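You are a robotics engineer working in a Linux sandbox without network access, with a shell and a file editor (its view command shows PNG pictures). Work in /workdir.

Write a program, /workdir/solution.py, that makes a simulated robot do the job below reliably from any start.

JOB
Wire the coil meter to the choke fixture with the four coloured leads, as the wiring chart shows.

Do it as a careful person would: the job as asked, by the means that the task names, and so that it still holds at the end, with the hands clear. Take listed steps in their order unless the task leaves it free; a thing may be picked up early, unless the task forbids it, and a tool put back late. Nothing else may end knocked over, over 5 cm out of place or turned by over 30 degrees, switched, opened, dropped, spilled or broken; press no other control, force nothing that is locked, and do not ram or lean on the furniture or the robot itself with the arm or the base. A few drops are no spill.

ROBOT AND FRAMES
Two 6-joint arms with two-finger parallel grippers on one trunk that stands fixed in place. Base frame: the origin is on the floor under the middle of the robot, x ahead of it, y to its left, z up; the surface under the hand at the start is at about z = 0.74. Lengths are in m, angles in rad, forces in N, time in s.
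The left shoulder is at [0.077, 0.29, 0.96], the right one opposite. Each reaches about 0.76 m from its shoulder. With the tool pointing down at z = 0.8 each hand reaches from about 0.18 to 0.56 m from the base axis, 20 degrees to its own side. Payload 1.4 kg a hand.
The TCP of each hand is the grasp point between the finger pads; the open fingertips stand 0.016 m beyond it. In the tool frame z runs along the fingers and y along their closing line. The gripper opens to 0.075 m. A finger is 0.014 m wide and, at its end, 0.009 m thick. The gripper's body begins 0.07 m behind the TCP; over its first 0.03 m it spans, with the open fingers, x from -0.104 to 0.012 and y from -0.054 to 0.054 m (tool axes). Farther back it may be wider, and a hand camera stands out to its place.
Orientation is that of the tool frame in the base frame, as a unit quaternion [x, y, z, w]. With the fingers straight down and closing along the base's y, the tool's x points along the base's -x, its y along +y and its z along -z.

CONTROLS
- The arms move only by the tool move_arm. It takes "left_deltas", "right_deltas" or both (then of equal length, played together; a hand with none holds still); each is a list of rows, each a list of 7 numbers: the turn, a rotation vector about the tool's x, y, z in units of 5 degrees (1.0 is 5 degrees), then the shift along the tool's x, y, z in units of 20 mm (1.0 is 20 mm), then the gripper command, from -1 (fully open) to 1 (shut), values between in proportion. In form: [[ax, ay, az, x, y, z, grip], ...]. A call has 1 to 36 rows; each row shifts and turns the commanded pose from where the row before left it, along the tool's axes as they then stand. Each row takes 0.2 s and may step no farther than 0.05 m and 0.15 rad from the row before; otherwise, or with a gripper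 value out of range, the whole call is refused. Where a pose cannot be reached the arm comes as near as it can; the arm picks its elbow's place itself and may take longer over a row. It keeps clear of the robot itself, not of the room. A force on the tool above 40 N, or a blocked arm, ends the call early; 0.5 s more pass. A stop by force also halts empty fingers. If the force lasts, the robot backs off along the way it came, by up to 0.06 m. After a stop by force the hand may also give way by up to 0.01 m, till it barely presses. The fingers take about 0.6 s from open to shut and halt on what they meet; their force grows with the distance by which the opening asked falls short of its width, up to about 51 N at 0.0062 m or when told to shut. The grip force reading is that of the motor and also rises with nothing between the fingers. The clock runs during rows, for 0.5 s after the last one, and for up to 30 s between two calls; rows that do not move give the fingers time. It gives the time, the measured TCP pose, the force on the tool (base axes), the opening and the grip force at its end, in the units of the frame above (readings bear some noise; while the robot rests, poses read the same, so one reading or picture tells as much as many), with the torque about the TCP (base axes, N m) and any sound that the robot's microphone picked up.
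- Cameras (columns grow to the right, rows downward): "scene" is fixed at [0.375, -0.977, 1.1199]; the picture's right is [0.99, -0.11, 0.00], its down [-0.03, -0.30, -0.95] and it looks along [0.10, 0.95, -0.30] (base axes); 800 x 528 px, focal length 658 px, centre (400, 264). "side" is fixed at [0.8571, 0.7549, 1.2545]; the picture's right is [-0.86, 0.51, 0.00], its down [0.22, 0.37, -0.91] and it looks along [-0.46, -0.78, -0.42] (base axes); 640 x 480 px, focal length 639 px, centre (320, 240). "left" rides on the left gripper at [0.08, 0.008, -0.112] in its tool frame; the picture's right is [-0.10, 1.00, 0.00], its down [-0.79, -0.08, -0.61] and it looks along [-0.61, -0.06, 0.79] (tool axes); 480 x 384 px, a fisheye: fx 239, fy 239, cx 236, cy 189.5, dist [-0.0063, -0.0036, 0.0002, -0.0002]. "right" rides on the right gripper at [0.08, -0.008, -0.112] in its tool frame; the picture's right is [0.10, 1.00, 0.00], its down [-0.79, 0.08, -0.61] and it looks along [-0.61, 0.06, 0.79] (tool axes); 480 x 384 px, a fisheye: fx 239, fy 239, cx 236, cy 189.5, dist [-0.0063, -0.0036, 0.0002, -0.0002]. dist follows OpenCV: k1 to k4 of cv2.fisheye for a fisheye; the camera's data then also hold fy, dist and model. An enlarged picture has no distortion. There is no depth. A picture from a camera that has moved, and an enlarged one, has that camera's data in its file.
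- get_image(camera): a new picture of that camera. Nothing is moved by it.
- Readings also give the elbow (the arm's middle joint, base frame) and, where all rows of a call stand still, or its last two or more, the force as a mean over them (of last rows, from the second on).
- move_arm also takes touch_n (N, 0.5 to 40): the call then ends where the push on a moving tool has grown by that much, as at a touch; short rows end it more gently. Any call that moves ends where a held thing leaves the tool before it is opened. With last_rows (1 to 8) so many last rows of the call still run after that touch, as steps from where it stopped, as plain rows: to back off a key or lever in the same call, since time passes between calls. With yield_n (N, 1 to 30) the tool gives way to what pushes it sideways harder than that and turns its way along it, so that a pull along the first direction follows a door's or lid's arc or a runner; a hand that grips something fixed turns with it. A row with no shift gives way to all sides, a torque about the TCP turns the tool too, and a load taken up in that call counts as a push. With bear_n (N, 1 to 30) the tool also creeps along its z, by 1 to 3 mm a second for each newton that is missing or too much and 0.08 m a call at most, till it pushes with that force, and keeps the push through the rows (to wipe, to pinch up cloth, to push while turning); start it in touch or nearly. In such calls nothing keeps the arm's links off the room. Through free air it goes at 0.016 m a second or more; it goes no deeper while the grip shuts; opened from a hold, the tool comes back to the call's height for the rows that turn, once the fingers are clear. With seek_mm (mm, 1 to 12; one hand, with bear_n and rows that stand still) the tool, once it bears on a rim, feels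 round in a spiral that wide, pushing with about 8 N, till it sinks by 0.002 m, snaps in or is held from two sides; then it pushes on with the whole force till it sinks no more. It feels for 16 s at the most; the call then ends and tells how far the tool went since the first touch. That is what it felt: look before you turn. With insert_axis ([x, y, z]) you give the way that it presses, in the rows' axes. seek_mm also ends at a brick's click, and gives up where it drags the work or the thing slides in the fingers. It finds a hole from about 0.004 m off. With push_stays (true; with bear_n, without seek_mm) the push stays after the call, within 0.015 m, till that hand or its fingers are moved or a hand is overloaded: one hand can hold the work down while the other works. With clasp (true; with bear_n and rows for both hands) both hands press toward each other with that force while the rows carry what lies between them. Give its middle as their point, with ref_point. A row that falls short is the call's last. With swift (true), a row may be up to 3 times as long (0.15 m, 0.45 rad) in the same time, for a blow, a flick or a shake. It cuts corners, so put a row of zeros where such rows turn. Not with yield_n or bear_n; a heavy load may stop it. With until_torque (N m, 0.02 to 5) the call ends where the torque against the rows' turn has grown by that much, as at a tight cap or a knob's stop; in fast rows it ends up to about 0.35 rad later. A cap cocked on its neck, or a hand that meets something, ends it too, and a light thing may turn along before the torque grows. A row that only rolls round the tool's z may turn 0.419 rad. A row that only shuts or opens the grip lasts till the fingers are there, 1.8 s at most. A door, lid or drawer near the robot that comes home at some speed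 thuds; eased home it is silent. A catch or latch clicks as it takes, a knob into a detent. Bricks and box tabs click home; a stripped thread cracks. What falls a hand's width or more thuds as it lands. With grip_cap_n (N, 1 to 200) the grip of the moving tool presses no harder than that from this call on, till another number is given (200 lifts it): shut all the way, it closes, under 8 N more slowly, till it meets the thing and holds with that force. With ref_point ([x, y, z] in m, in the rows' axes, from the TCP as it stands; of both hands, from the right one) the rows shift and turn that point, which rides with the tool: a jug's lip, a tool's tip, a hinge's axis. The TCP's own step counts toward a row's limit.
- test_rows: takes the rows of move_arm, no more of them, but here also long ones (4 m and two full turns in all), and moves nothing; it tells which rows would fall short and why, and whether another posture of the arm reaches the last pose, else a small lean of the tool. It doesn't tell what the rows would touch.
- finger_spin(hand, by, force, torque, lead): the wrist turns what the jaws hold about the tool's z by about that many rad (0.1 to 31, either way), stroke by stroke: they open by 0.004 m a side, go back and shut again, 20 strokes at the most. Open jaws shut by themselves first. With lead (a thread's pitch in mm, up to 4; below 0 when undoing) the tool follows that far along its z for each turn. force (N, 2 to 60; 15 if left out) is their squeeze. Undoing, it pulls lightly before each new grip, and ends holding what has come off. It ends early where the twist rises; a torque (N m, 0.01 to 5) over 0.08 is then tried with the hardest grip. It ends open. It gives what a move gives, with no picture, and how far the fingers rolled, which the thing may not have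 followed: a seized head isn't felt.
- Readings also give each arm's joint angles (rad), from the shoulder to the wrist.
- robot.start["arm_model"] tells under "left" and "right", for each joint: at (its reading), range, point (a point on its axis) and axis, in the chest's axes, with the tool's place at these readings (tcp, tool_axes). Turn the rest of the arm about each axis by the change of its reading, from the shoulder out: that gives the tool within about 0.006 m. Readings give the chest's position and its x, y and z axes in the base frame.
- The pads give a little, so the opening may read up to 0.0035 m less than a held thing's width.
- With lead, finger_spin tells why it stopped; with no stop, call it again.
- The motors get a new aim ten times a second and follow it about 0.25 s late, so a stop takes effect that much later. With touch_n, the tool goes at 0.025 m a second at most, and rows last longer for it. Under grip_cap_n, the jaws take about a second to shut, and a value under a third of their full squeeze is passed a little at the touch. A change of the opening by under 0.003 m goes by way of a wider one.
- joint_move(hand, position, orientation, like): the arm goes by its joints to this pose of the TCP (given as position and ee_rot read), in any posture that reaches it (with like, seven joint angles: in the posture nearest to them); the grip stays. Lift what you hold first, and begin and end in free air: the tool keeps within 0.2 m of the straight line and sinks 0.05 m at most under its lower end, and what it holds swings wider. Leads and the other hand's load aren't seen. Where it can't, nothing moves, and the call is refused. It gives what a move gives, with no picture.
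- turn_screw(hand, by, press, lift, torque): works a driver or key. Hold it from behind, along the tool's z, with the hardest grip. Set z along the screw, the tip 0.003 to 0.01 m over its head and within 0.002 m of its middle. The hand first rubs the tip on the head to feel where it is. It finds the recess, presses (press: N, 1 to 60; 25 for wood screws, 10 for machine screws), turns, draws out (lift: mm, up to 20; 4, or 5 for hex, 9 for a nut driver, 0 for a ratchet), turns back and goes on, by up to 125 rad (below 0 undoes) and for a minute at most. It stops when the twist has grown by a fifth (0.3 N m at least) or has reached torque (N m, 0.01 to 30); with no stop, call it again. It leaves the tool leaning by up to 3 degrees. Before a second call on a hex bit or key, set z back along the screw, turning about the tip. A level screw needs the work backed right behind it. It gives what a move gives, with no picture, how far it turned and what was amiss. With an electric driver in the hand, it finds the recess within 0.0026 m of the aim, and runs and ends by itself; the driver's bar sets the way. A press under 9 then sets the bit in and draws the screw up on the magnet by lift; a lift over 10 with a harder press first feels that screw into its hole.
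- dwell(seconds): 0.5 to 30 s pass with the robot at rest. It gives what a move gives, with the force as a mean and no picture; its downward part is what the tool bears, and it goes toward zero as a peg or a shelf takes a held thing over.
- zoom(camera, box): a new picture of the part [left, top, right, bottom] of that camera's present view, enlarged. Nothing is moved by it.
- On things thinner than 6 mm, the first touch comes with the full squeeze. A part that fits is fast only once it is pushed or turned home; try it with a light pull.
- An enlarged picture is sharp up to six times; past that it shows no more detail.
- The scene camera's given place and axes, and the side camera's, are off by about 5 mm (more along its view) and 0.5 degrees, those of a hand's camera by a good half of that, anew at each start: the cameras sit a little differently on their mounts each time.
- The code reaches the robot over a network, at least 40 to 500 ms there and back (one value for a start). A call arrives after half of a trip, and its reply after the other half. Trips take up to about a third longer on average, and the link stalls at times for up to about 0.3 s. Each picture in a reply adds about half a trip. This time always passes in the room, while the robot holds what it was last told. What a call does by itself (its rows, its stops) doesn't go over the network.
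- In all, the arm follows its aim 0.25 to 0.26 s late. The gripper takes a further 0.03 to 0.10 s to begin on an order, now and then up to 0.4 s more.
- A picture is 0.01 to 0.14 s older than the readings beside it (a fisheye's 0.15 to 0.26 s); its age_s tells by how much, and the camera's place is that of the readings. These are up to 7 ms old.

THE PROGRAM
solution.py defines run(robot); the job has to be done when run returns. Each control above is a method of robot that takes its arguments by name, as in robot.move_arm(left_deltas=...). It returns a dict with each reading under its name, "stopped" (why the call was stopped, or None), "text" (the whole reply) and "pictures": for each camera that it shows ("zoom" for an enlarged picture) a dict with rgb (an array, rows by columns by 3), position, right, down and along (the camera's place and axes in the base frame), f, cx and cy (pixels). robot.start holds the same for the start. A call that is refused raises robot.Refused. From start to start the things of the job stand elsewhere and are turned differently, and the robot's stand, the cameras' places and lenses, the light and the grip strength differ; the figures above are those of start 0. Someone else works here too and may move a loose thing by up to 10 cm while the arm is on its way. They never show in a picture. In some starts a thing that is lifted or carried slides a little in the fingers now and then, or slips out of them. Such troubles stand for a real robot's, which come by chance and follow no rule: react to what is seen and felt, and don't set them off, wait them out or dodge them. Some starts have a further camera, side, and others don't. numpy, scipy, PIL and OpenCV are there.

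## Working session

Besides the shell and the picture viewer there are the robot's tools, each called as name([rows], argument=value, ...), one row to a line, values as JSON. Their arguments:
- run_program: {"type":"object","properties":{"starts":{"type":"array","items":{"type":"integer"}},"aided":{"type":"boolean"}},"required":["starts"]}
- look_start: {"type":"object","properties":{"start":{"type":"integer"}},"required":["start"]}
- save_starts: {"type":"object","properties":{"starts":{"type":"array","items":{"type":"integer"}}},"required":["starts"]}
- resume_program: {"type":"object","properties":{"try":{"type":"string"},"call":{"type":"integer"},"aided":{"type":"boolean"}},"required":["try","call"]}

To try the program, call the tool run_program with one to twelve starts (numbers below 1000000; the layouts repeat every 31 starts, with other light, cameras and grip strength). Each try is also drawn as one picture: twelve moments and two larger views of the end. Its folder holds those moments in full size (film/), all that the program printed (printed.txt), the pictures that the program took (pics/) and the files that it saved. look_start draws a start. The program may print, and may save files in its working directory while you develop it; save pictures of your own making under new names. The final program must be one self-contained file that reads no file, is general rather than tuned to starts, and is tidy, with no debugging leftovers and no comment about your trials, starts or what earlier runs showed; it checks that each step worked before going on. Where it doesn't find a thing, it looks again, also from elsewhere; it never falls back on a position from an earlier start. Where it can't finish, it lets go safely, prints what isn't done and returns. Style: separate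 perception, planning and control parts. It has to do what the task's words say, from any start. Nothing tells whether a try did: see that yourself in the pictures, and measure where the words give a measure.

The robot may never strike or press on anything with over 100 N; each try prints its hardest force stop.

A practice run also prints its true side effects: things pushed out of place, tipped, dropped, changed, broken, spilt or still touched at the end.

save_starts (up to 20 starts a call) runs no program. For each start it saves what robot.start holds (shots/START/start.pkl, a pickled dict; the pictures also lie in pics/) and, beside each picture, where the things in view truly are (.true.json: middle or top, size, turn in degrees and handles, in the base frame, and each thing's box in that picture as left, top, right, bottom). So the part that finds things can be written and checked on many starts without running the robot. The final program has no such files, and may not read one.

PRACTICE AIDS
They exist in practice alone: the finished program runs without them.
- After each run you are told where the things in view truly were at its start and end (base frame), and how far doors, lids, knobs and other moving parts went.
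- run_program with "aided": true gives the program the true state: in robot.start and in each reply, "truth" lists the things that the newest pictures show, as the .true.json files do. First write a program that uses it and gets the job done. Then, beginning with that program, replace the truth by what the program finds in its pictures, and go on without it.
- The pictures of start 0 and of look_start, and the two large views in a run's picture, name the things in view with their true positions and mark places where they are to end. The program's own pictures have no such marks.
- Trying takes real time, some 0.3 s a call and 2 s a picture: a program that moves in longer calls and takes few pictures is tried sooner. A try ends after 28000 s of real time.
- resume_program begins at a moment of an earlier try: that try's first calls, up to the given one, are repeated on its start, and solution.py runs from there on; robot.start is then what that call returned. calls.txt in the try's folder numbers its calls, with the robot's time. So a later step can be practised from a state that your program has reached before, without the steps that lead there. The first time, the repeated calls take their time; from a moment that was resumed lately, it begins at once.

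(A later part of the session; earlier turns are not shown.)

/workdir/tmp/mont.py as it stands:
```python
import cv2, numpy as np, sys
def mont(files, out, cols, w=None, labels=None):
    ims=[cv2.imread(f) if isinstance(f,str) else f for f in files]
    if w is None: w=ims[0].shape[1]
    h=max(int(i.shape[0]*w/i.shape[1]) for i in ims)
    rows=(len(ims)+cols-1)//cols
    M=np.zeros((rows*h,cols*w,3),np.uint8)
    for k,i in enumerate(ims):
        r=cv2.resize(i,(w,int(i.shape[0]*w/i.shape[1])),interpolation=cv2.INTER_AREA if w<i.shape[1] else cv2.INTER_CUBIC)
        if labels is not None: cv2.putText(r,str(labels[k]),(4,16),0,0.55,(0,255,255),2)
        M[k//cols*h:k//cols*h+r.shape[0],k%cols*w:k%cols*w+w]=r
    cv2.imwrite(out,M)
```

View /workdir/tmp/a.png

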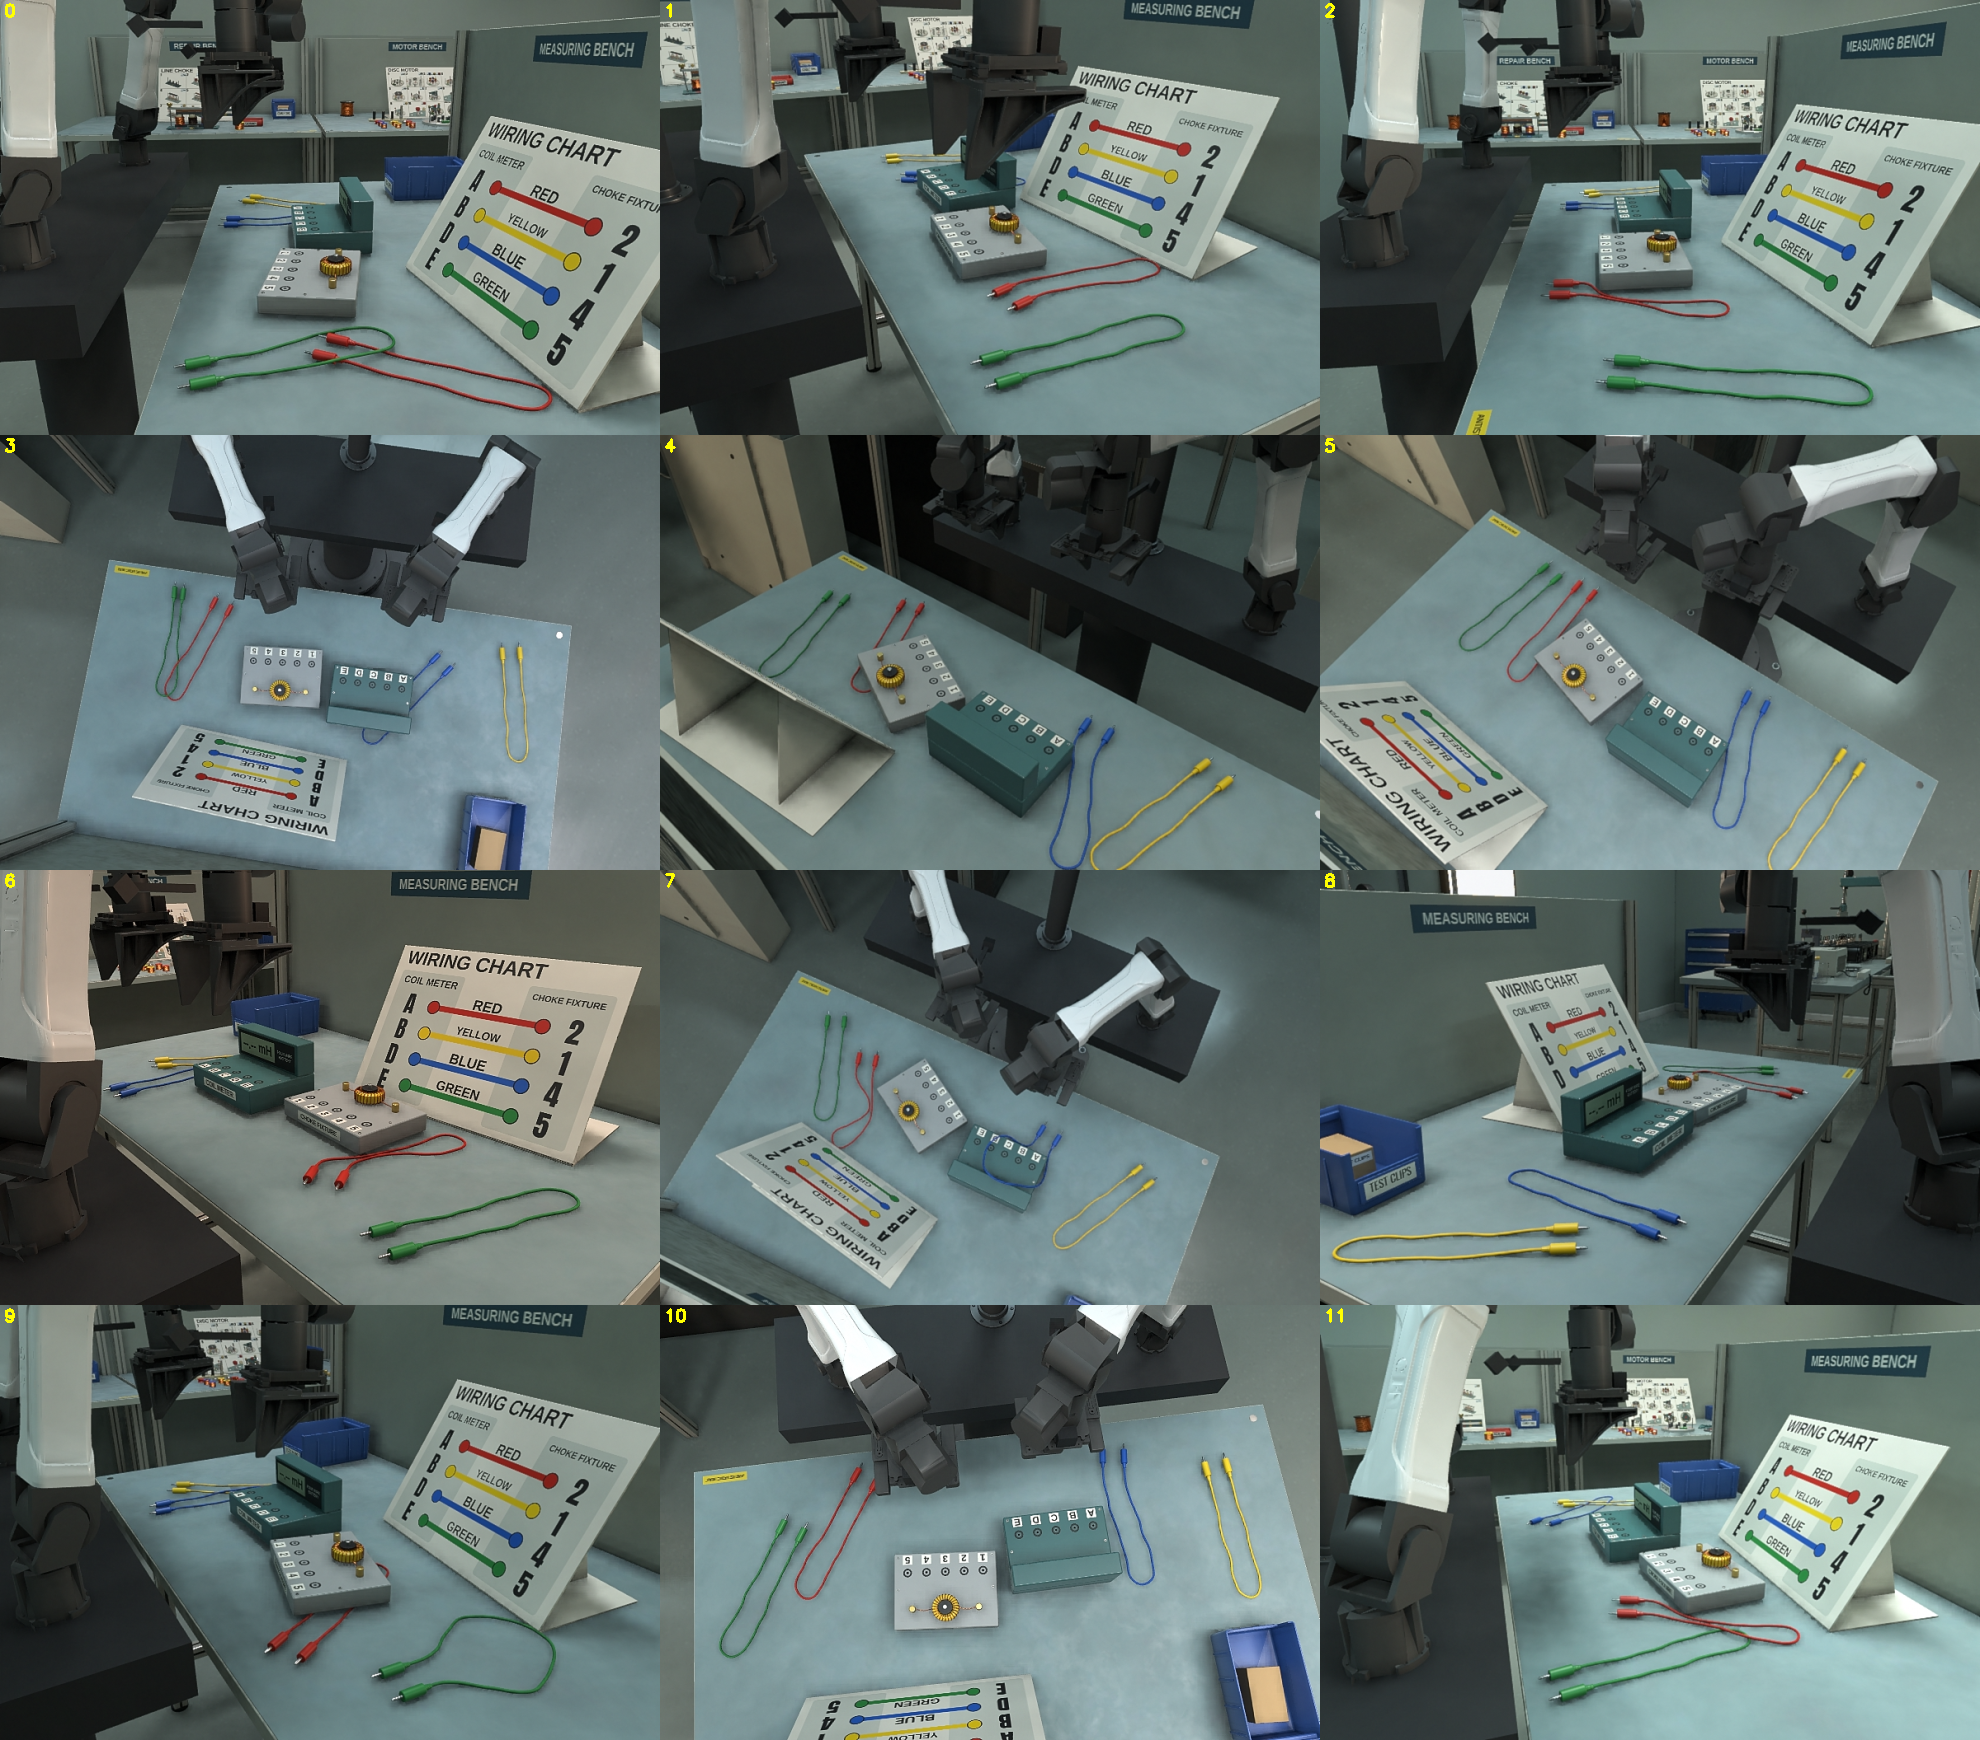

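View /workdir/tmp/b.png

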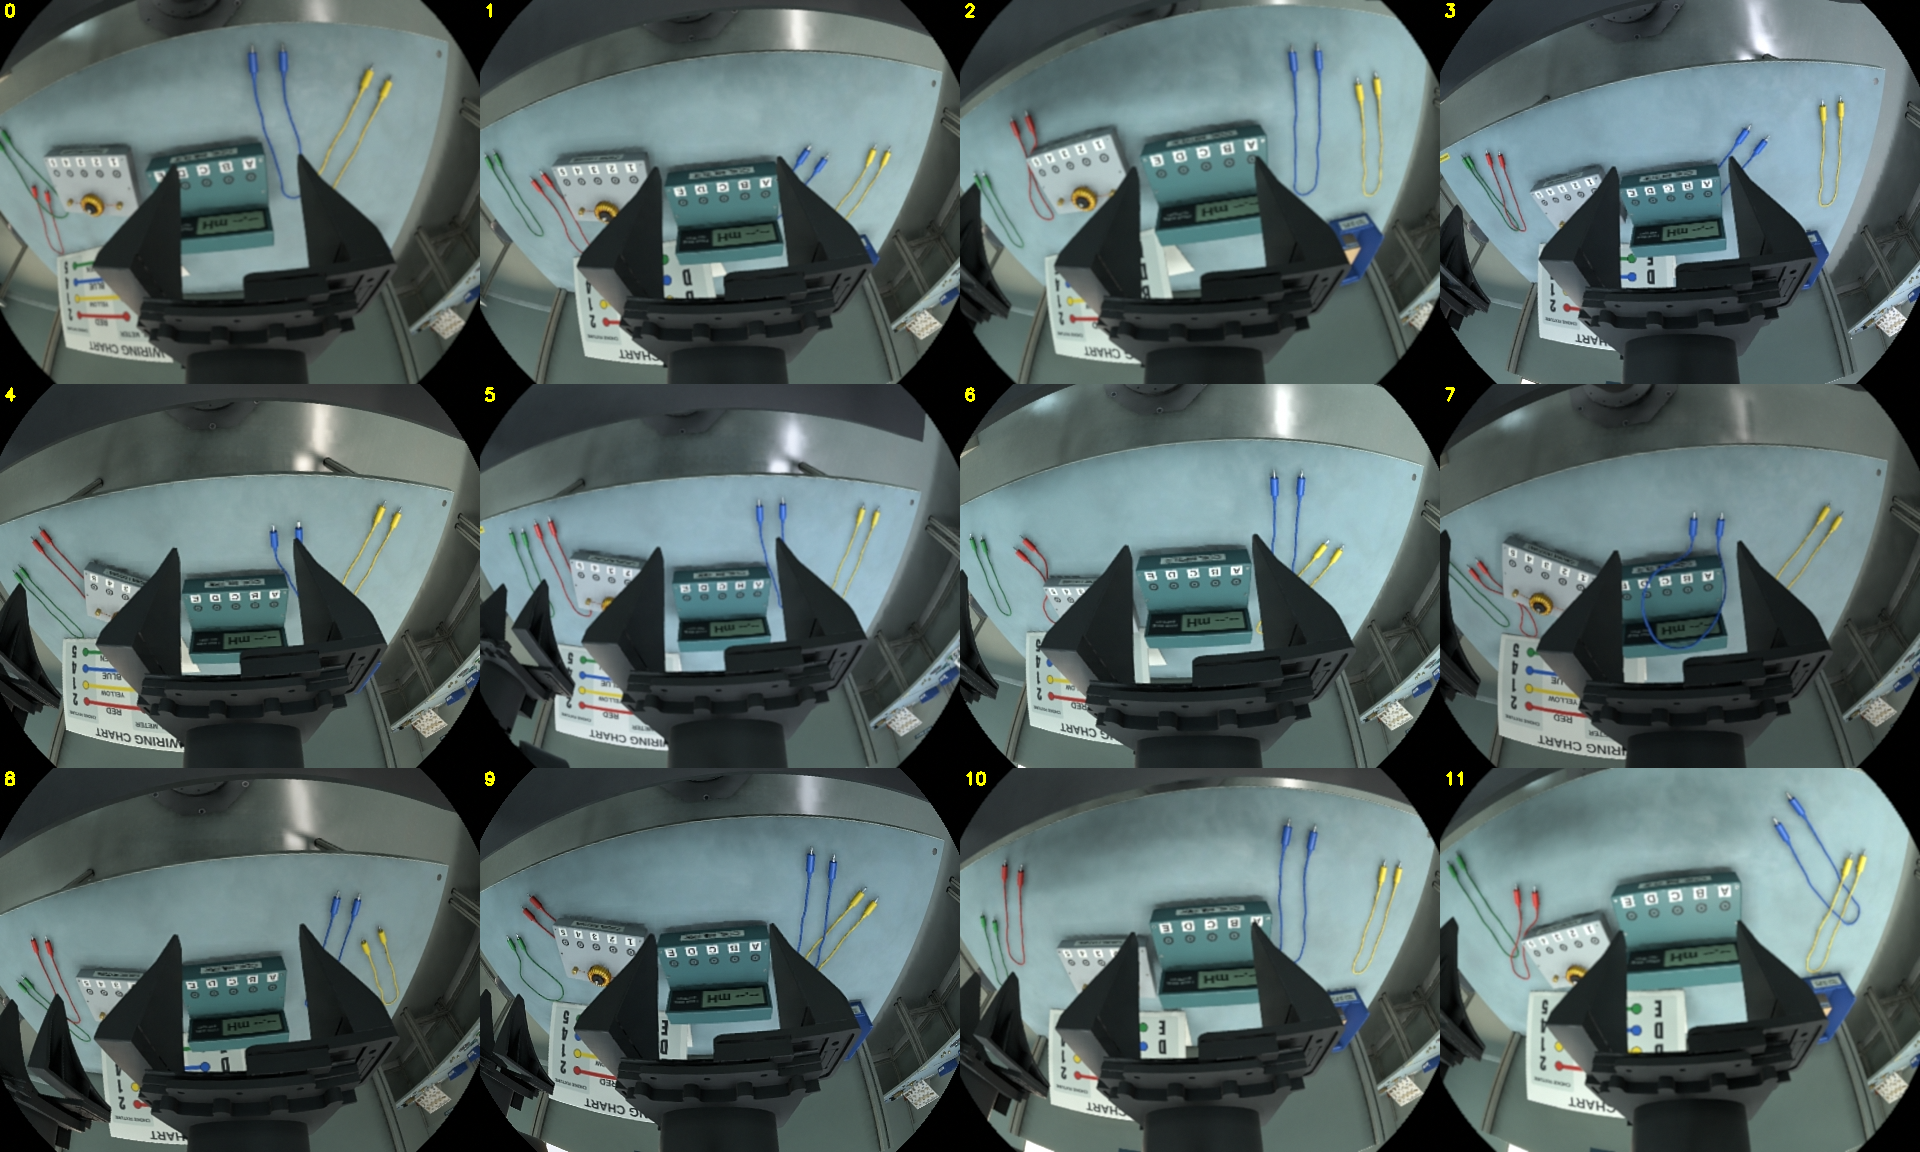

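```bash
cd /workdir; python3 -c "
import sys; sys.path.insert(0,'tmp')
from mont import *
mont([f'shots/{i}/pics/000_scene.png' for i in range(12,31)],'tmp/a.png',4,500,range(12,31))
"
python3 -c "
import sys; sys.path.insert(0,'tmp')
from mont import *
mont([f'shots/{i}/pics/000_side.png' for i in range(0,20)],'tmp/b.png',5,400,range(0,20))
"
```

```text
(no output)
```

View /workdir/tmp/a.png

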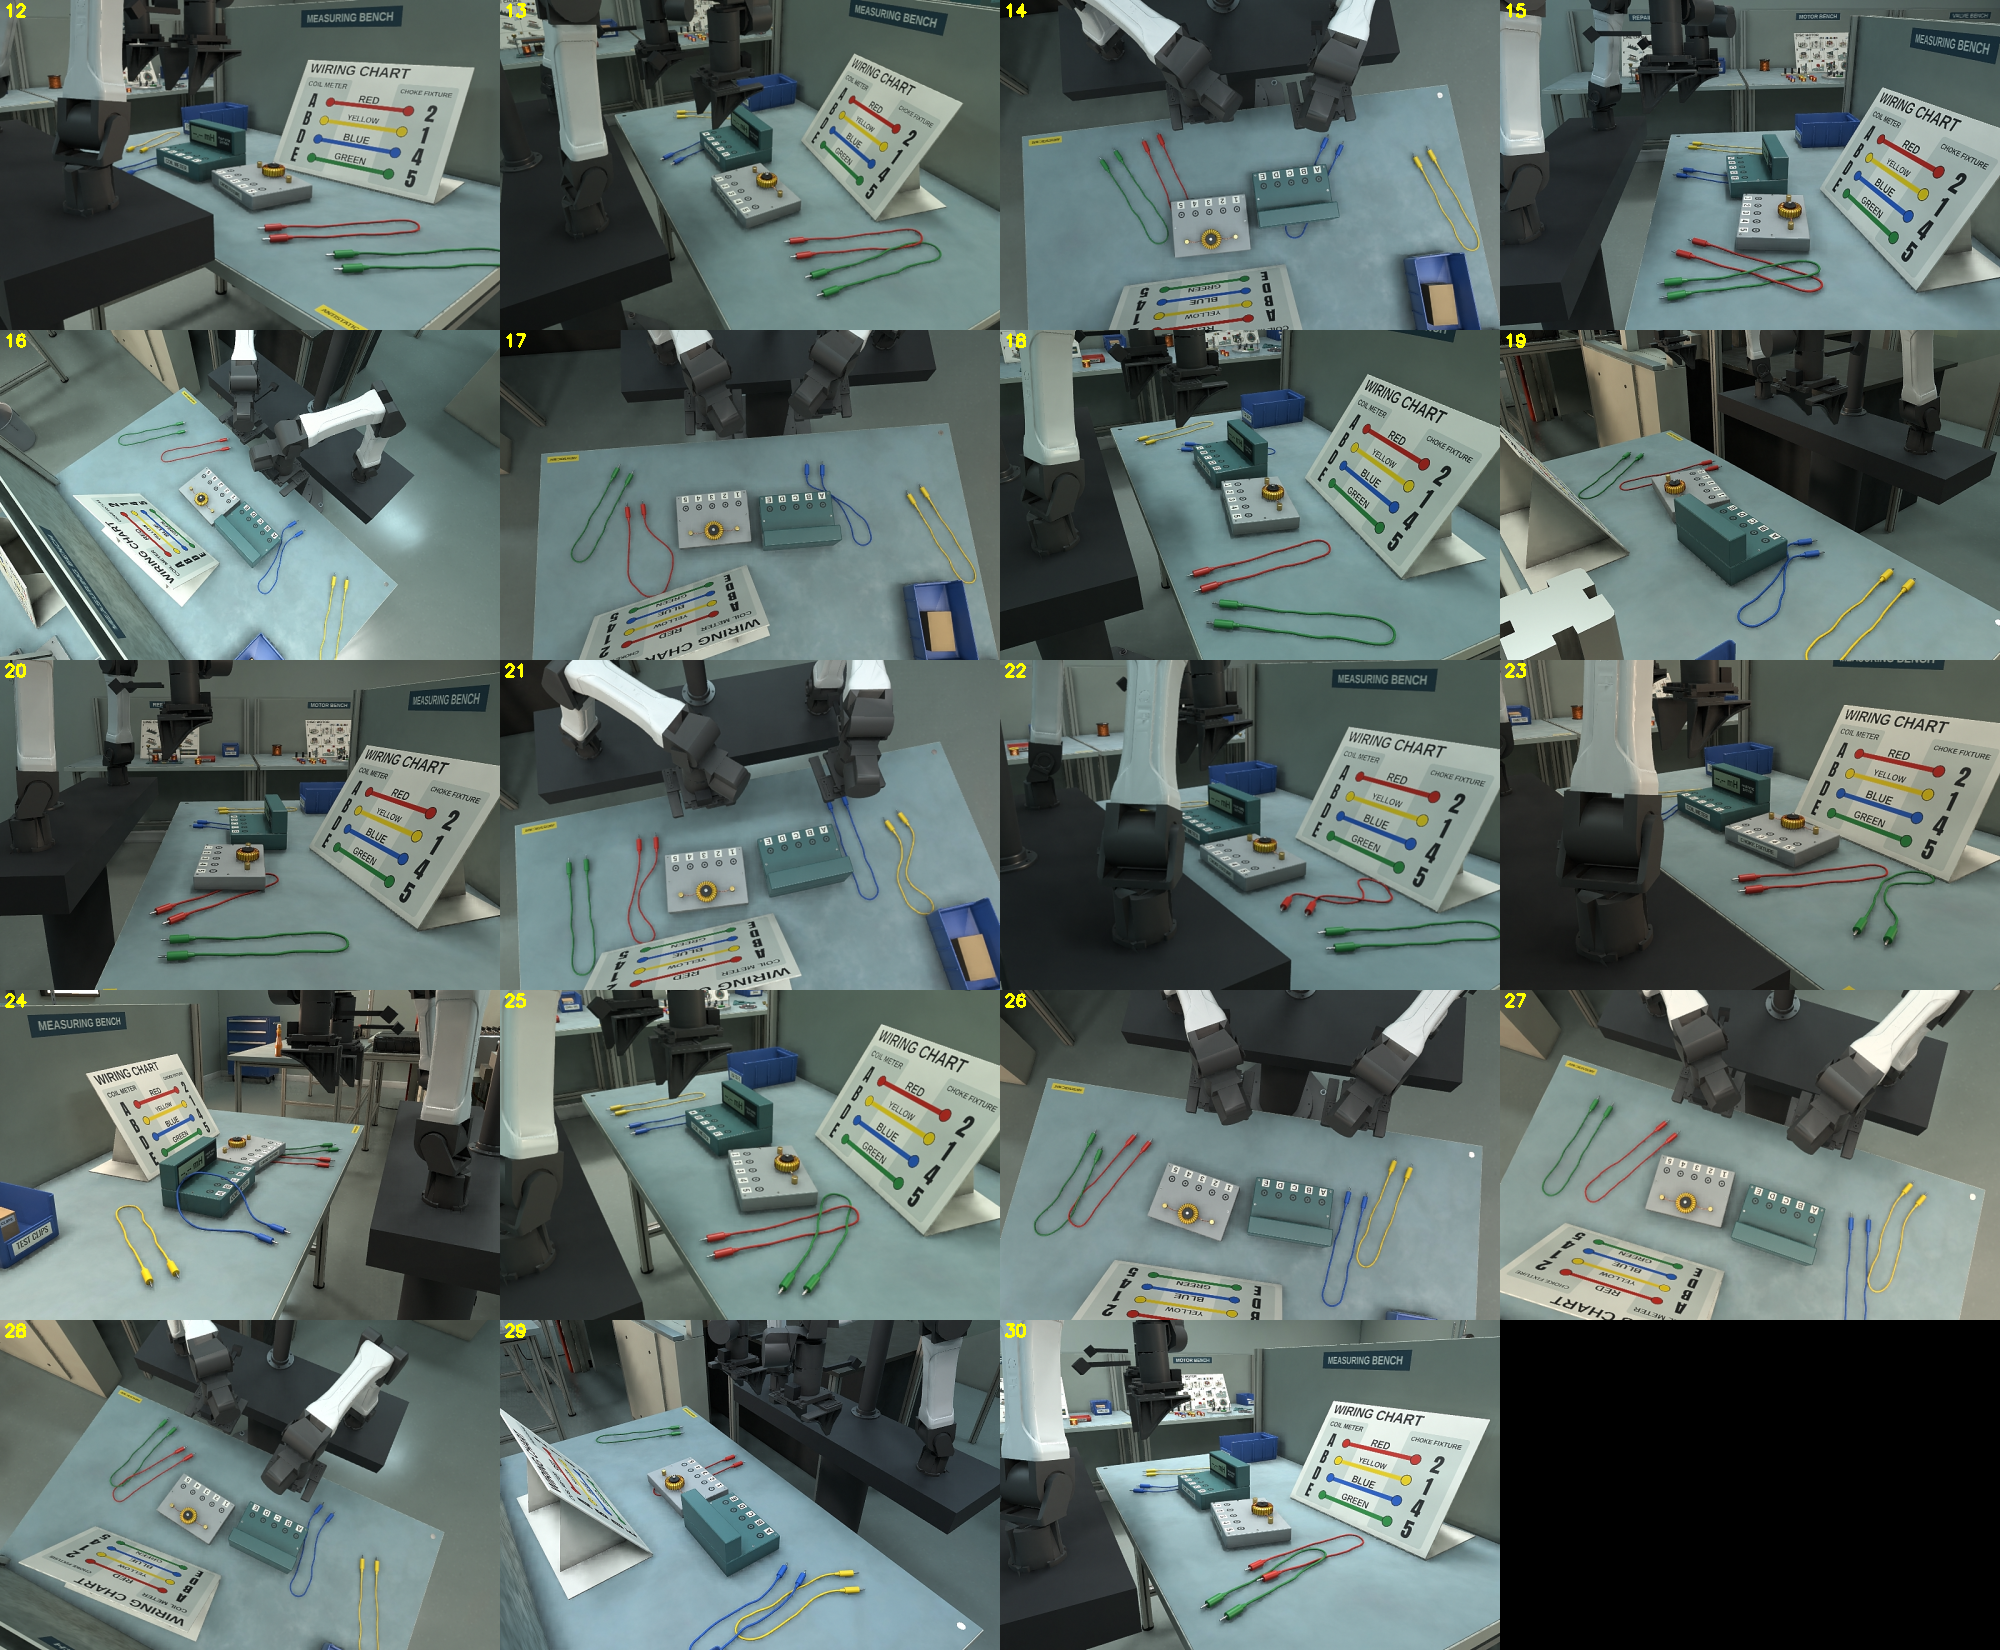

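View /workdir/tmp/b.png

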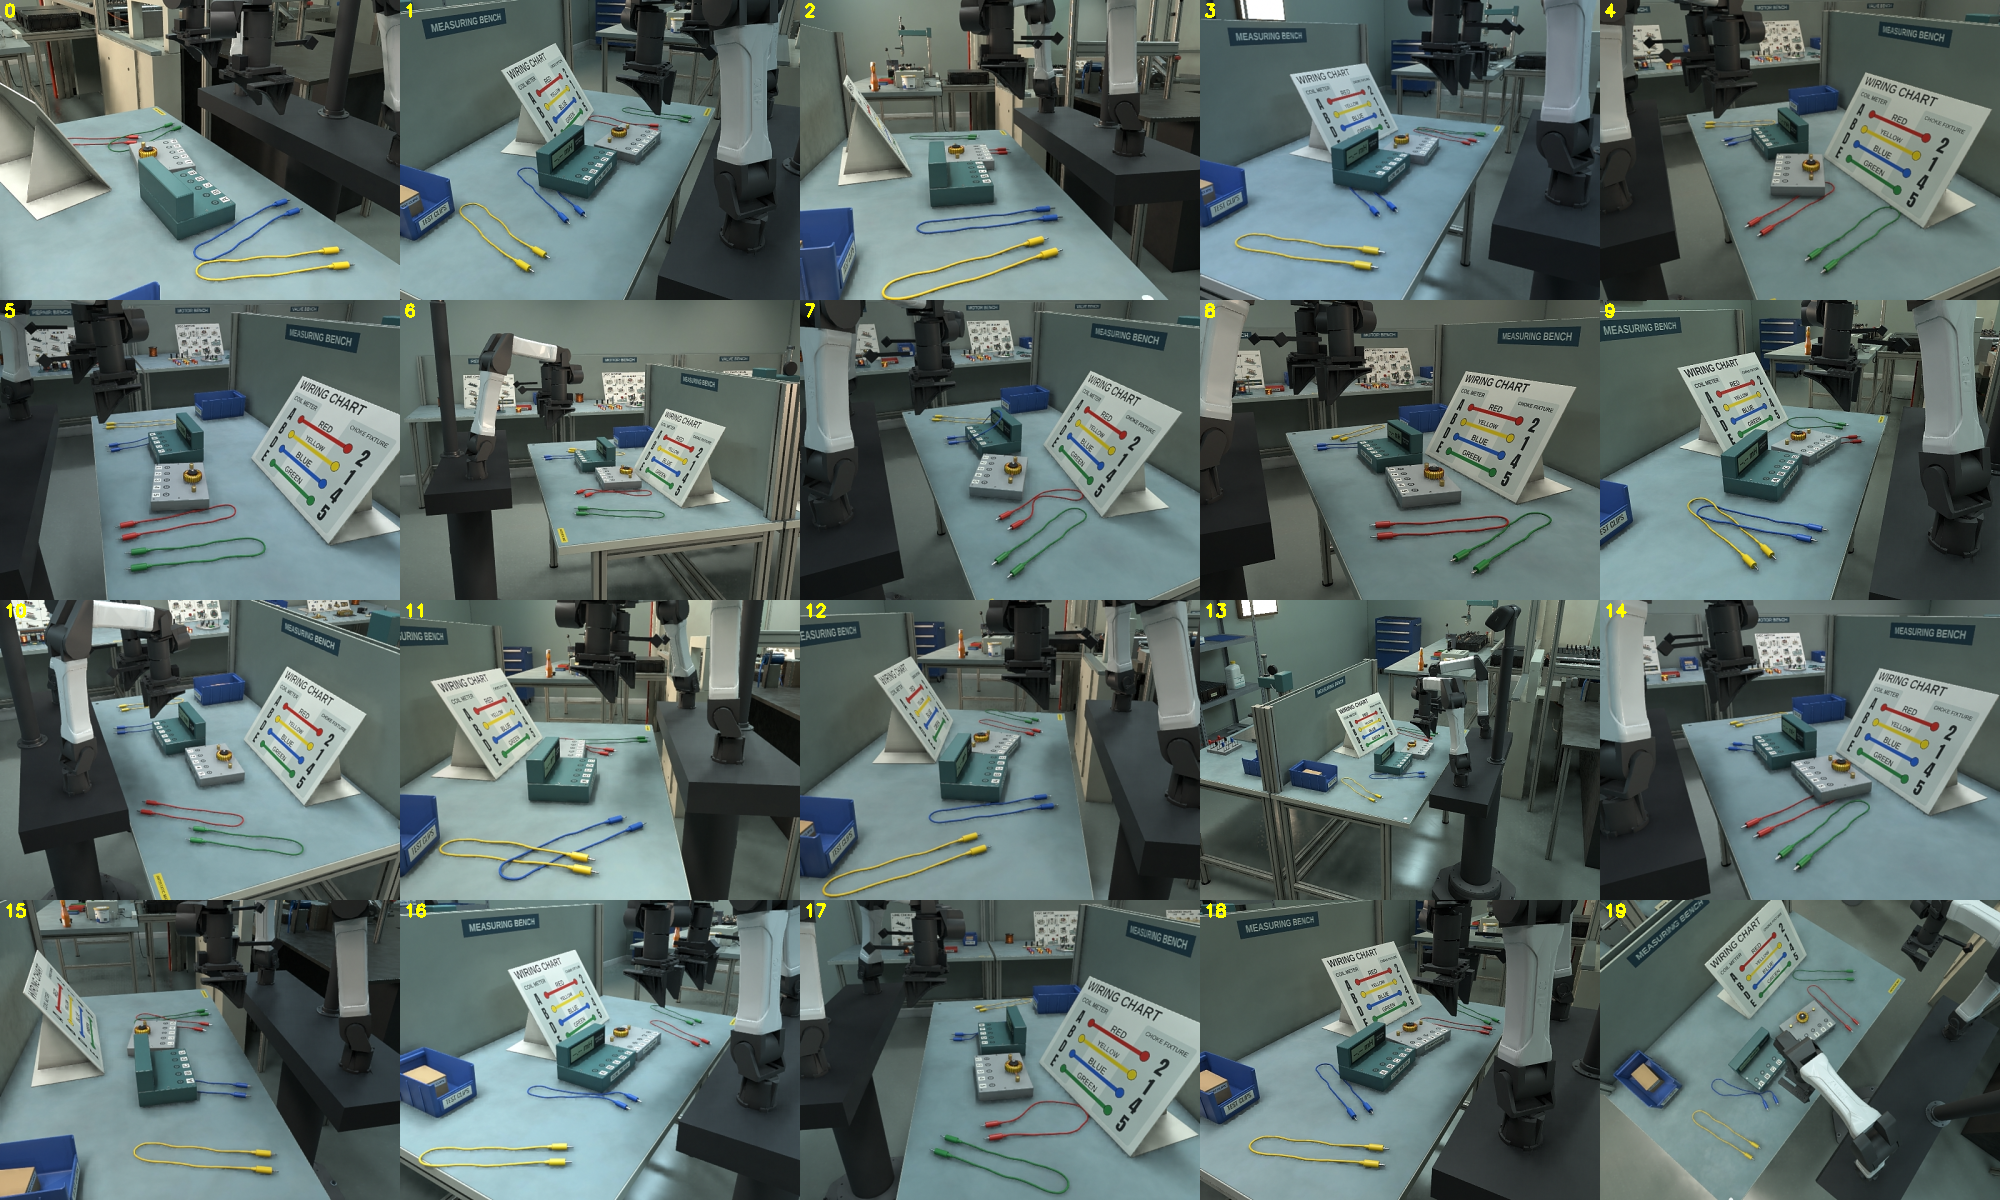

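```bash
cd /workdir; cat > solution.py <<'E'
import numpy as np, time, os, sys, pickle
def show(tag, r):
    print(tag, r['text'].replace('\n',' | ')[:1500]); print('   keys', [k for k in r if k not in ('text',)], {c:(p['rgb'].shape, {k:v for k,v in p.items() if k!='rgb'}) for c,p in r.get('pictures',{}).items()})
def run(robot):
    print(os.getcwd(), os.listdir('.'), sys.version, [a for a in dir(robot) if not a.startswith('_')])
    t=time.time()
    r=robot.move_arm(left_deltas=[[0,0,0,-1.0,0,1.5,-1]]*4); show('move',r); print(time.time()-t)
    r=robot.move_arm(left_deltas=[[0,0,0,0,0,0,-1]]); show('zero',r); print(time.time()-t)
    r=robot.move_arm(left_deltas=[[0,0,0,0,0,0,-1]]); show('zero',r); print(time.time()-t)
    r=robot.get_image(camera='left'); show('img',r); print(time.time()-t)
    r=robot.zoom(camera='left',box=[160,80,320,208]); show('zoom',r); print(time.time()-t)
    r=robot.zoom(camera='left',box=[200,110,280,174]); show('zoom',r); print(time.time()-t)
    r=robot.zoom(camera='left',box=[0,0,480,384]); show('zoom',r); print(time.time()-t)
    r=robot.zoom(camera='scene',box=[200,410,300,490]); show('zoom',r); print(time.time()-t)
    r=robot.zoom(camera='scene',box=[300,290,450,400]); show('zoom',r); print(time.time()-t)
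    r=robot.zoom(camera='scene',box=[200,0,400,180]); show('zoom',r); print(time.time()-t)
    r=robot.test_rows(left_deltas=[[0,0,0,-20.0,0,0,-1]]); show('test',r); print(time.time()-t)
    r=robot.dwell(seconds=0.5); show('dwell',r); print(time.time()-t)
    print(r.get('truth'))
E
```

```text
(no output)
```

run_program(starts=[0], aided=true)

```text
start 0: the program ran to its end; ended at 9 s after 12 calls; force stops 0; side effects: none; picture: runs/003_start0/film.png
truly, at the start (base frame, m): red lead middle [0.575, -0.437, 0.743]; red plug middle [0.453, -0.343, 0.746], turned -119.0 degrees; red plug middle [0.431, -0.381, 0.746], turned -119.0 degrees; yellow lead middle [0.461, 0.307, 0.743]; yellow plug middle [0.329, 0.387, 0.746], turned -113.0 degrees; yellow plug middle [0.312, 0.347, 0.746], turned -113.0 degrees; blue lead middle [0.432, 0.202, 0.743]; blue plug middle [0.282, 0.206, 0.746], turned -93.0 degrees; blue plug middle [0.28, 0.162, 0.746], turned -93.0 degrees; green lead middle [0.425, -0.363, 0.745]; green plug middle [0.274, -0.381, 0.746], turned -75.0 degrees; green plug middle [0.285, -0.424, 0.746], turned -75.0 degrees; coil meter middle [0.487, 0.065, 0.794], turned -90.0 degrees; choke fixture middle [0.437, -0.172, 0.771], turned -101.0 degrees
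truly, at the end (base frame, m): red lead middle [0.575, -0.437, 0.743]; red plug middle [0.453, -0.343, 0.746], turned -119.0 degrees; red plug middle [0.431, -0.381, 0.746], turned -119.0 degrees; yellow lead middle [0.461, 0.307, 0.743]; yellow plug middle [0.329, 0.387, 0.746], turned -113.0 degrees; yellow plug middle [0.312, 0.347, 0.746], turned -113.0 degrees; blue lead middle [0.432, 0.202, 0.743]; blue plug middle [0.282, 0.206, 0.746], turned -93.0 degrees; blue plug middle [0.28, 0.162, 0.746], turned -93.0 degrees; green lead middle [0.425, -0.363, 0.745]; green plug middle [0.274, -0.381, 0.746], turned -75.0 degrees; green plug middle [0.285, -0.424, 0.746], turned -75.0 degrees; coil meter middle [0.487, 0.065, 0.794], turned -90.0 degrees; choke fixture middle [0.437, -0.172, 0.771], turned -101.0 degrees
_mean force', 'left_torque', 'left_grip_width', 'left_gripper_force', 'left_joint angles', 'left_elbow', 'right_position', 'right_ee_rot', 'right_force', 'right_mean force', 'right_torque', 'right_grip_width', 'right_gripper_force', 'right_joint angles', 'right_elbow', 'chest position', 'chest axes', 'truth', 'pictures'] {}
24.893510341644287
[{'name': 'red lead', 'centre': [0.575, -0.437, 0.743], 'corners': [[0.454, -0.394, 0.746], [0.659, -0.504, 0.742], [0.679, -0.473, 0.742], [0.476, -0.356, 0.746]], 'top_z': 0.747}, {'name': 'red plug', 'centre': [0.453, -0.343, 0.746], 'size': [0.013, 0.013, 0.052], 'yaw': -119.0, 'tilt': 90, 'foot_top_z': [0.74, 0.753]}, {'name': 'red plug', 'centre': [0.431, -0.381, 0.746], 'size': [0.013, 0.013, 0.052], 'yaw': -119.0, 'tilt': 90, 'foot_top_z': [0.74, 0.753]}, {'name': 'yellow lead', 'centre': [0.461, 0.307, 0.743], 'corners': [[0.336, 0.336, 0.746], [0.558, 0.248, 0.742], [0.571, 0.274, 0.742], [0.353, 0.377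, 0.746]], 'top_z': 0.747}, {'name': 'yellow plug', 'centre': [0.329, 0.387, 0.746], 'size': [0.013, 0.013, 0.052], 'yaw': -113.0, 'tilt': 90, 'foot_top_z': [0.74, 0.753]}, {'name': 'yellow plug', 'centre': [0.312, 0.347, 0.746], 'size': [0.013, 0.013, 0.052], 'yaw': -113.0, 'tilt': 90, 'foot_top_z': [0.74, 0.753]}, {'name': 'blue lead', 'centre': [0.432, 0.202, 0.743], 'corners': [[0.308, 0.205, 0.746], [0.306, 0.161, 0.746], [0.545, 0.206, 0.742], [0.539, 0.24, 0.742]], 'top_z': 0.747}, {'name': 'blue plug', 'centre': [0.282, 0.206, 0.746], 'size': [0.013, 0.013, 0.052], 'yaw': -93.0, 'tilt': 90, 'foot_top_z': [0.74, 0.753]}, {'name': 'blue plug', 'centre': [0.28, 0.162, 0.746], 'size': [0.013, 0.013, 0.052], 'yaw': -93.0, 'tilt': 90, 'foot_top_z': [0.74, 0.753]}, {'name': 'green lead', 'centre': [0.425, -0.363, 0.745], 'corners': [[0.299, -0.374, 0.746], [0.31, -0.417, 0.746], [0.526, -0.363, 0.746], [0.511, -0.312, 0.742]], 'top_z': 0.751}, {'name': 'green plug', 'centre': [0.274, -0.381, 0.746], 'size': [0.013, 0.013, 0.052], 'yaw': -75.0, 'tilt': 90, 'foot_top_z': [0.74, 0.753]}, {'name': 'green plug', 'centre': [0.285, -0.424, 0.746], 'size': [0.013, 0.013, 0.052], 'yaw': -75.0, 'tilt': 90, 'foot_top_z': [0.74, 0.753]}, {'name': 'coil meter', 'centre': [0.487, 0.065, 0.794], 'size': [0.196, 0.145, 0.108], 'yaw': -90.0, 'tilt': 0, 'foot_top_z': [0.74, 0.848]}, {'name': 'choke fixture', 'centre': [0.437, -0.172, 0.771], 'size': [0.196, 0.145, 0.063], 'yaw': -101.0, 'tilt': 0, 'foot_top_z': [0.74, 0.803]}]
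```

```bash
cd /workdir; ls -R runs/003_start0; cat runs/003_start0/calls.txt; cut -c1-1100 runs/003_start0/printed.txt | grep -v "^   keys" | head -24 | sed -e 's/right_position.*chest position/.../' ; grep "^   keys" runs/003_start0/printed.txt | sed -e "s/.*'pictures'\]//" | cut -c1-420
```

```text
runs/003_start0:
calls.txt
film
film.png
pics
printed.txt
solution.py

runs/003_start0/film:
00_0s.png
01_0s.png
02_0s.png
03_5s.png
04_5s.png
05_5s.png
06_5s.png
07_5s.png
08_5s.png
09_9s.png
10_9s.png
11_9s.png

runs/003_start0/pics:
000_left.json
000_left.png
000_right.json
000_right.png
000_scene.json
000_scene.png
000_side.json
000_side.png
004_left.json
004_left.png
005_zoom.json
005_zoom.png
006_zoom.json
006_zoom.png
008_zoom.json
008_zoom.png
009_zoom.json
009_zoom.png
010_zoom.json
010_zoom.png
011_zoom.json
011_zoom.png
1 1.5 s move_arm
2 2.6 s move_arm
3 3.7 s move_arm
4 4.0 s get_image
5 4.5 s zoom
6 5.1 s zoom
7 5.6 s zoom
8 6.1 s zoom
9 6.7 s zoom
10 7.2 s zoom
11 7.7 s test_rows
12 9.1 s dwell
/workdir/runs/003_start0 ['.link', 'solution.py', 'printed.txt', 'pics'] 3.13.15 (main, Aug  5 2026, 12:25:43) [GCC 15.3.0] ['Refused', 'start']
move clock: 1.5 | left_position: [0.3852, 0.1238, 0.873] | left_ee_rot: [0.0, 1.0, 0.0, 0.001] | left_force: [-2.1, 1.5, -0.2] | left_torque: [0.04, 0.01, 0.05] | left_grip_width: 0.075 | left_gripper_force: 0.1 | left_joint angles: [0.445, 0.585, 0.0, 1.496, 1.061, 1.571, 0.447] | left_elbow: [0.207, 0.2276, 1.1829] | ...: [0.0, -0.0001, 0.9599] | chest axes: [[1.0, 0.0, 0.0], [0.0, 1.0, 0.0], [0.0, 0.0, 1.0]]
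2.3253555297851562
zero clock: 2.6 | left_position: [0.3853, 0.1237, 0.8728] | left_ee_rot: [0.0, 1.0, 0.0, 0.001] | left_force: [-0.9, 0.7, -0.4] | left_mean force: [-1.44, 0.1, 0.26] | left_torque: [-0.01, 0.02, 0.04] | left_grip_width: 0.075 | left_gripper_force: 0.1 | left_joint angles: [0.445, 0.585, 0.0, 1.496, 1.059, 1.571, 0.447] | left_elbow: [0.207, 0.2276, 1.1829] | ...: [0.0, -0.0001, 0.9599] | chest axes: [[1.0, 0.0, 0.0], [0.0, 1.0, 0.0], [0.0, 0.0, 1.0]]
4.203316688537598
zero clock: 3.7 | left_position: [0.3853, 0.1237, 0.8728] | left_ee_rot: [0.0, 1.0, 0.0, 0.001] | left_force: [-0.9, 0.3, 0.1] | left_mean force: [-1.26, 0.57, -0.1] | left_torque: [0.01, 0.0, 0.02] | left_grip_width: 0.075 | left_gripper_force: 0.0 | left_joint angles: [0.445, 0.585, 0.0, 1.496, 1.059, 1.571, 0.447] | left_elbow: [0.207, 0.2276, 1.1829] | ...: [0.0, -0.0001, 0.9599] | chest axes: [[1.0, 0.0, 0.0], [0.0, 1.0, 0.0], [0.0, 0.0, 1.0]]
5.639443874359131
img taken
7.94142746925354
zoom 2.66 times; it has an f, cx and cy of its own
10.48493242263794
zoom 5.71 times; it has an f, cx and cy of its own
12.876539945602417
zoom 0.47 times; it has an f, cx and cy of its own
15.318315982818604
zoom 6.60 times; it has an f, cx and cy of its own
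17.252220630645752
zoom 4.80 times; it has an f, cx and cy of its own
19.256142377853394
zoom 2.93 times; it has an f, cx and cy of its own
21.890740394592285
test left hand would fall short: row 1 (row 1: joint 4 at its end (1 is at the shoulder); short by 0.29 m and 0.0 rad; no clear posture reaches the last pose from here)
23.239205360412598
dwell clock: 9.1 | left_position: [0.3856, 0.1238, 0.8728] | left_ee_rot: [-0.001, 1.0, 0.0, 0.001] | left_force: [-1.1, 0.2, 0.1] | left_mean force: [-0.91, 0.4, -0.14] | left_torque: [0.0, 0.01, 0.02] | left_grip_width: 0.075 | left_gripper_force: 0.1 | left_joint angles: [0.445, 0.585, 0.0, 1.496, 1.059, 1.571, 0.447] | left_elbow: [0.2096, 0.2274, 1.1797] | ...: [0.0, -0.0001, 0.9599] | chest axes: [[1.0, 0.0, 0.0], [0.0, 1.0, 0.0], [0.0, 0.0, 1.0]]
 {}
 {}
 {}
 {'left': ((384, 480, 3), {'position': array([0.306 , 0.132 , 0.9838]), 'right': array([9.730e-02, 9.952e-01, 9.000e-04]), 'down': array([ 0.7848, -0.0772,  0.6149]), 'along': array([ 0.6121, -0.0591, -0.7886]), 'f': 239.0, 'cx': 236.0, 'cy': 189.5, 'fy': 239.0, 'dist': array([-0.0063, -0.0036,  0.0002, -0.0002]), 'model': 'fisheye', 'age_s': 0.241})}
 {'zoom': ((480, 480, 3), {'position': array([0.306 , 0.132 , 0.9838]), 'right': array([9.730e-02, 9.952e-01, 9.000e-04]), 'down': array([ 0.7848, -0.0772,  0.615 ]), 'along': array([ 0.6121, -0.0591, -0.7886]), 'f': 636.2, 'cx': 226.8, 'cy': 379.0, 'age_s': 0.229})}
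 {'zoom': ((480, 480, 3), {'position': array([0.306 , 0.132 , 0.9838]), 'right': array([9.730e-02, 9.952e-01, 8.000e-04]), 'down': array([ 0.7848, -0.0772,  0.615 ]), 'along': array([ 0.6121, -0.0592, -0.7886]), 'f': 1364.6, 'cx': 215.6, 'cy': 523.1, 'age_s': 0.225})}
 {'zoom': ((480, 480, 3), {'position': array([0.306 , 0.132 , 0.9838]), 'right': array([9.730e-02, 9.952e-01, 8.000e-04]), 'down': array([ 0.7848, -0.0772,  0.615 ]), 'along': array([ 0.6121, -0.0592, -0.7886]), 'f': 111.9, 'cx': 239.8, 'cy': 239.8, 'age_s': 0.236})}
 {'zoom': ((528, 800, 3), {'position': array([ 0.375 , -0.977 ,  1.1199]), 'right': array([ 0.9942, -0.1077,  0.    ]), 'down': array([-0.032 , -0.2959, -0.9547]), 'along': array([ 0.1028,  0.9491, -0.2976]), 'f': 4344.9, 'cx': 1390.0, 'cy': -963.6, 'age_s': 0.018})}
 {'zoom': ((528, 800, 3), {'position': array([ 0.375 , -0.977 ,  1.1199]), 'right': array([ 0.9942, -0.1077,  0.    ]), 'down': array([-0.032 , -0.2959, -0.9547]), 'along': array([ 0.1028,  0.9491, -0.2976]), 'f': 3159.9, 'cx': 520.0, 'cy': -124.8, 'age_s': 0.039})}
 {'zoom': ((528, 800, 3), {'position': array([ 0.375 , -0.977 ,  1.1199]), 'right': array([ 0.9942, -0.1077,  0.    ]), 'down': array([-0.032 , -0.2959, -0.9547]), 'along': array([ 0.1028,  0.9491, -0.2976]), 'f': 1931.1, 'cx': 693.3, 'cy': 774.4, 'age_s': 0.015})}
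 {}
 {}
```

```bash
cd /workdir; python3 -c "
import sys; sys.path.insert(0,'tmp')
from mont import *
d='runs/003_start0/pics/'
a=[cv2.imread(d+f) for f in ['004_left.png','005_zoom.png','006_zoom.png']]
mont(a,'tmp/a.png',3,560)
mont([d+f for f in ['009_zoom.png','010_zoom.png','011_zoom.png','008_zoom.png']][:3],'tmp/b.png',2,800)
"
```

```text
(no output)
```

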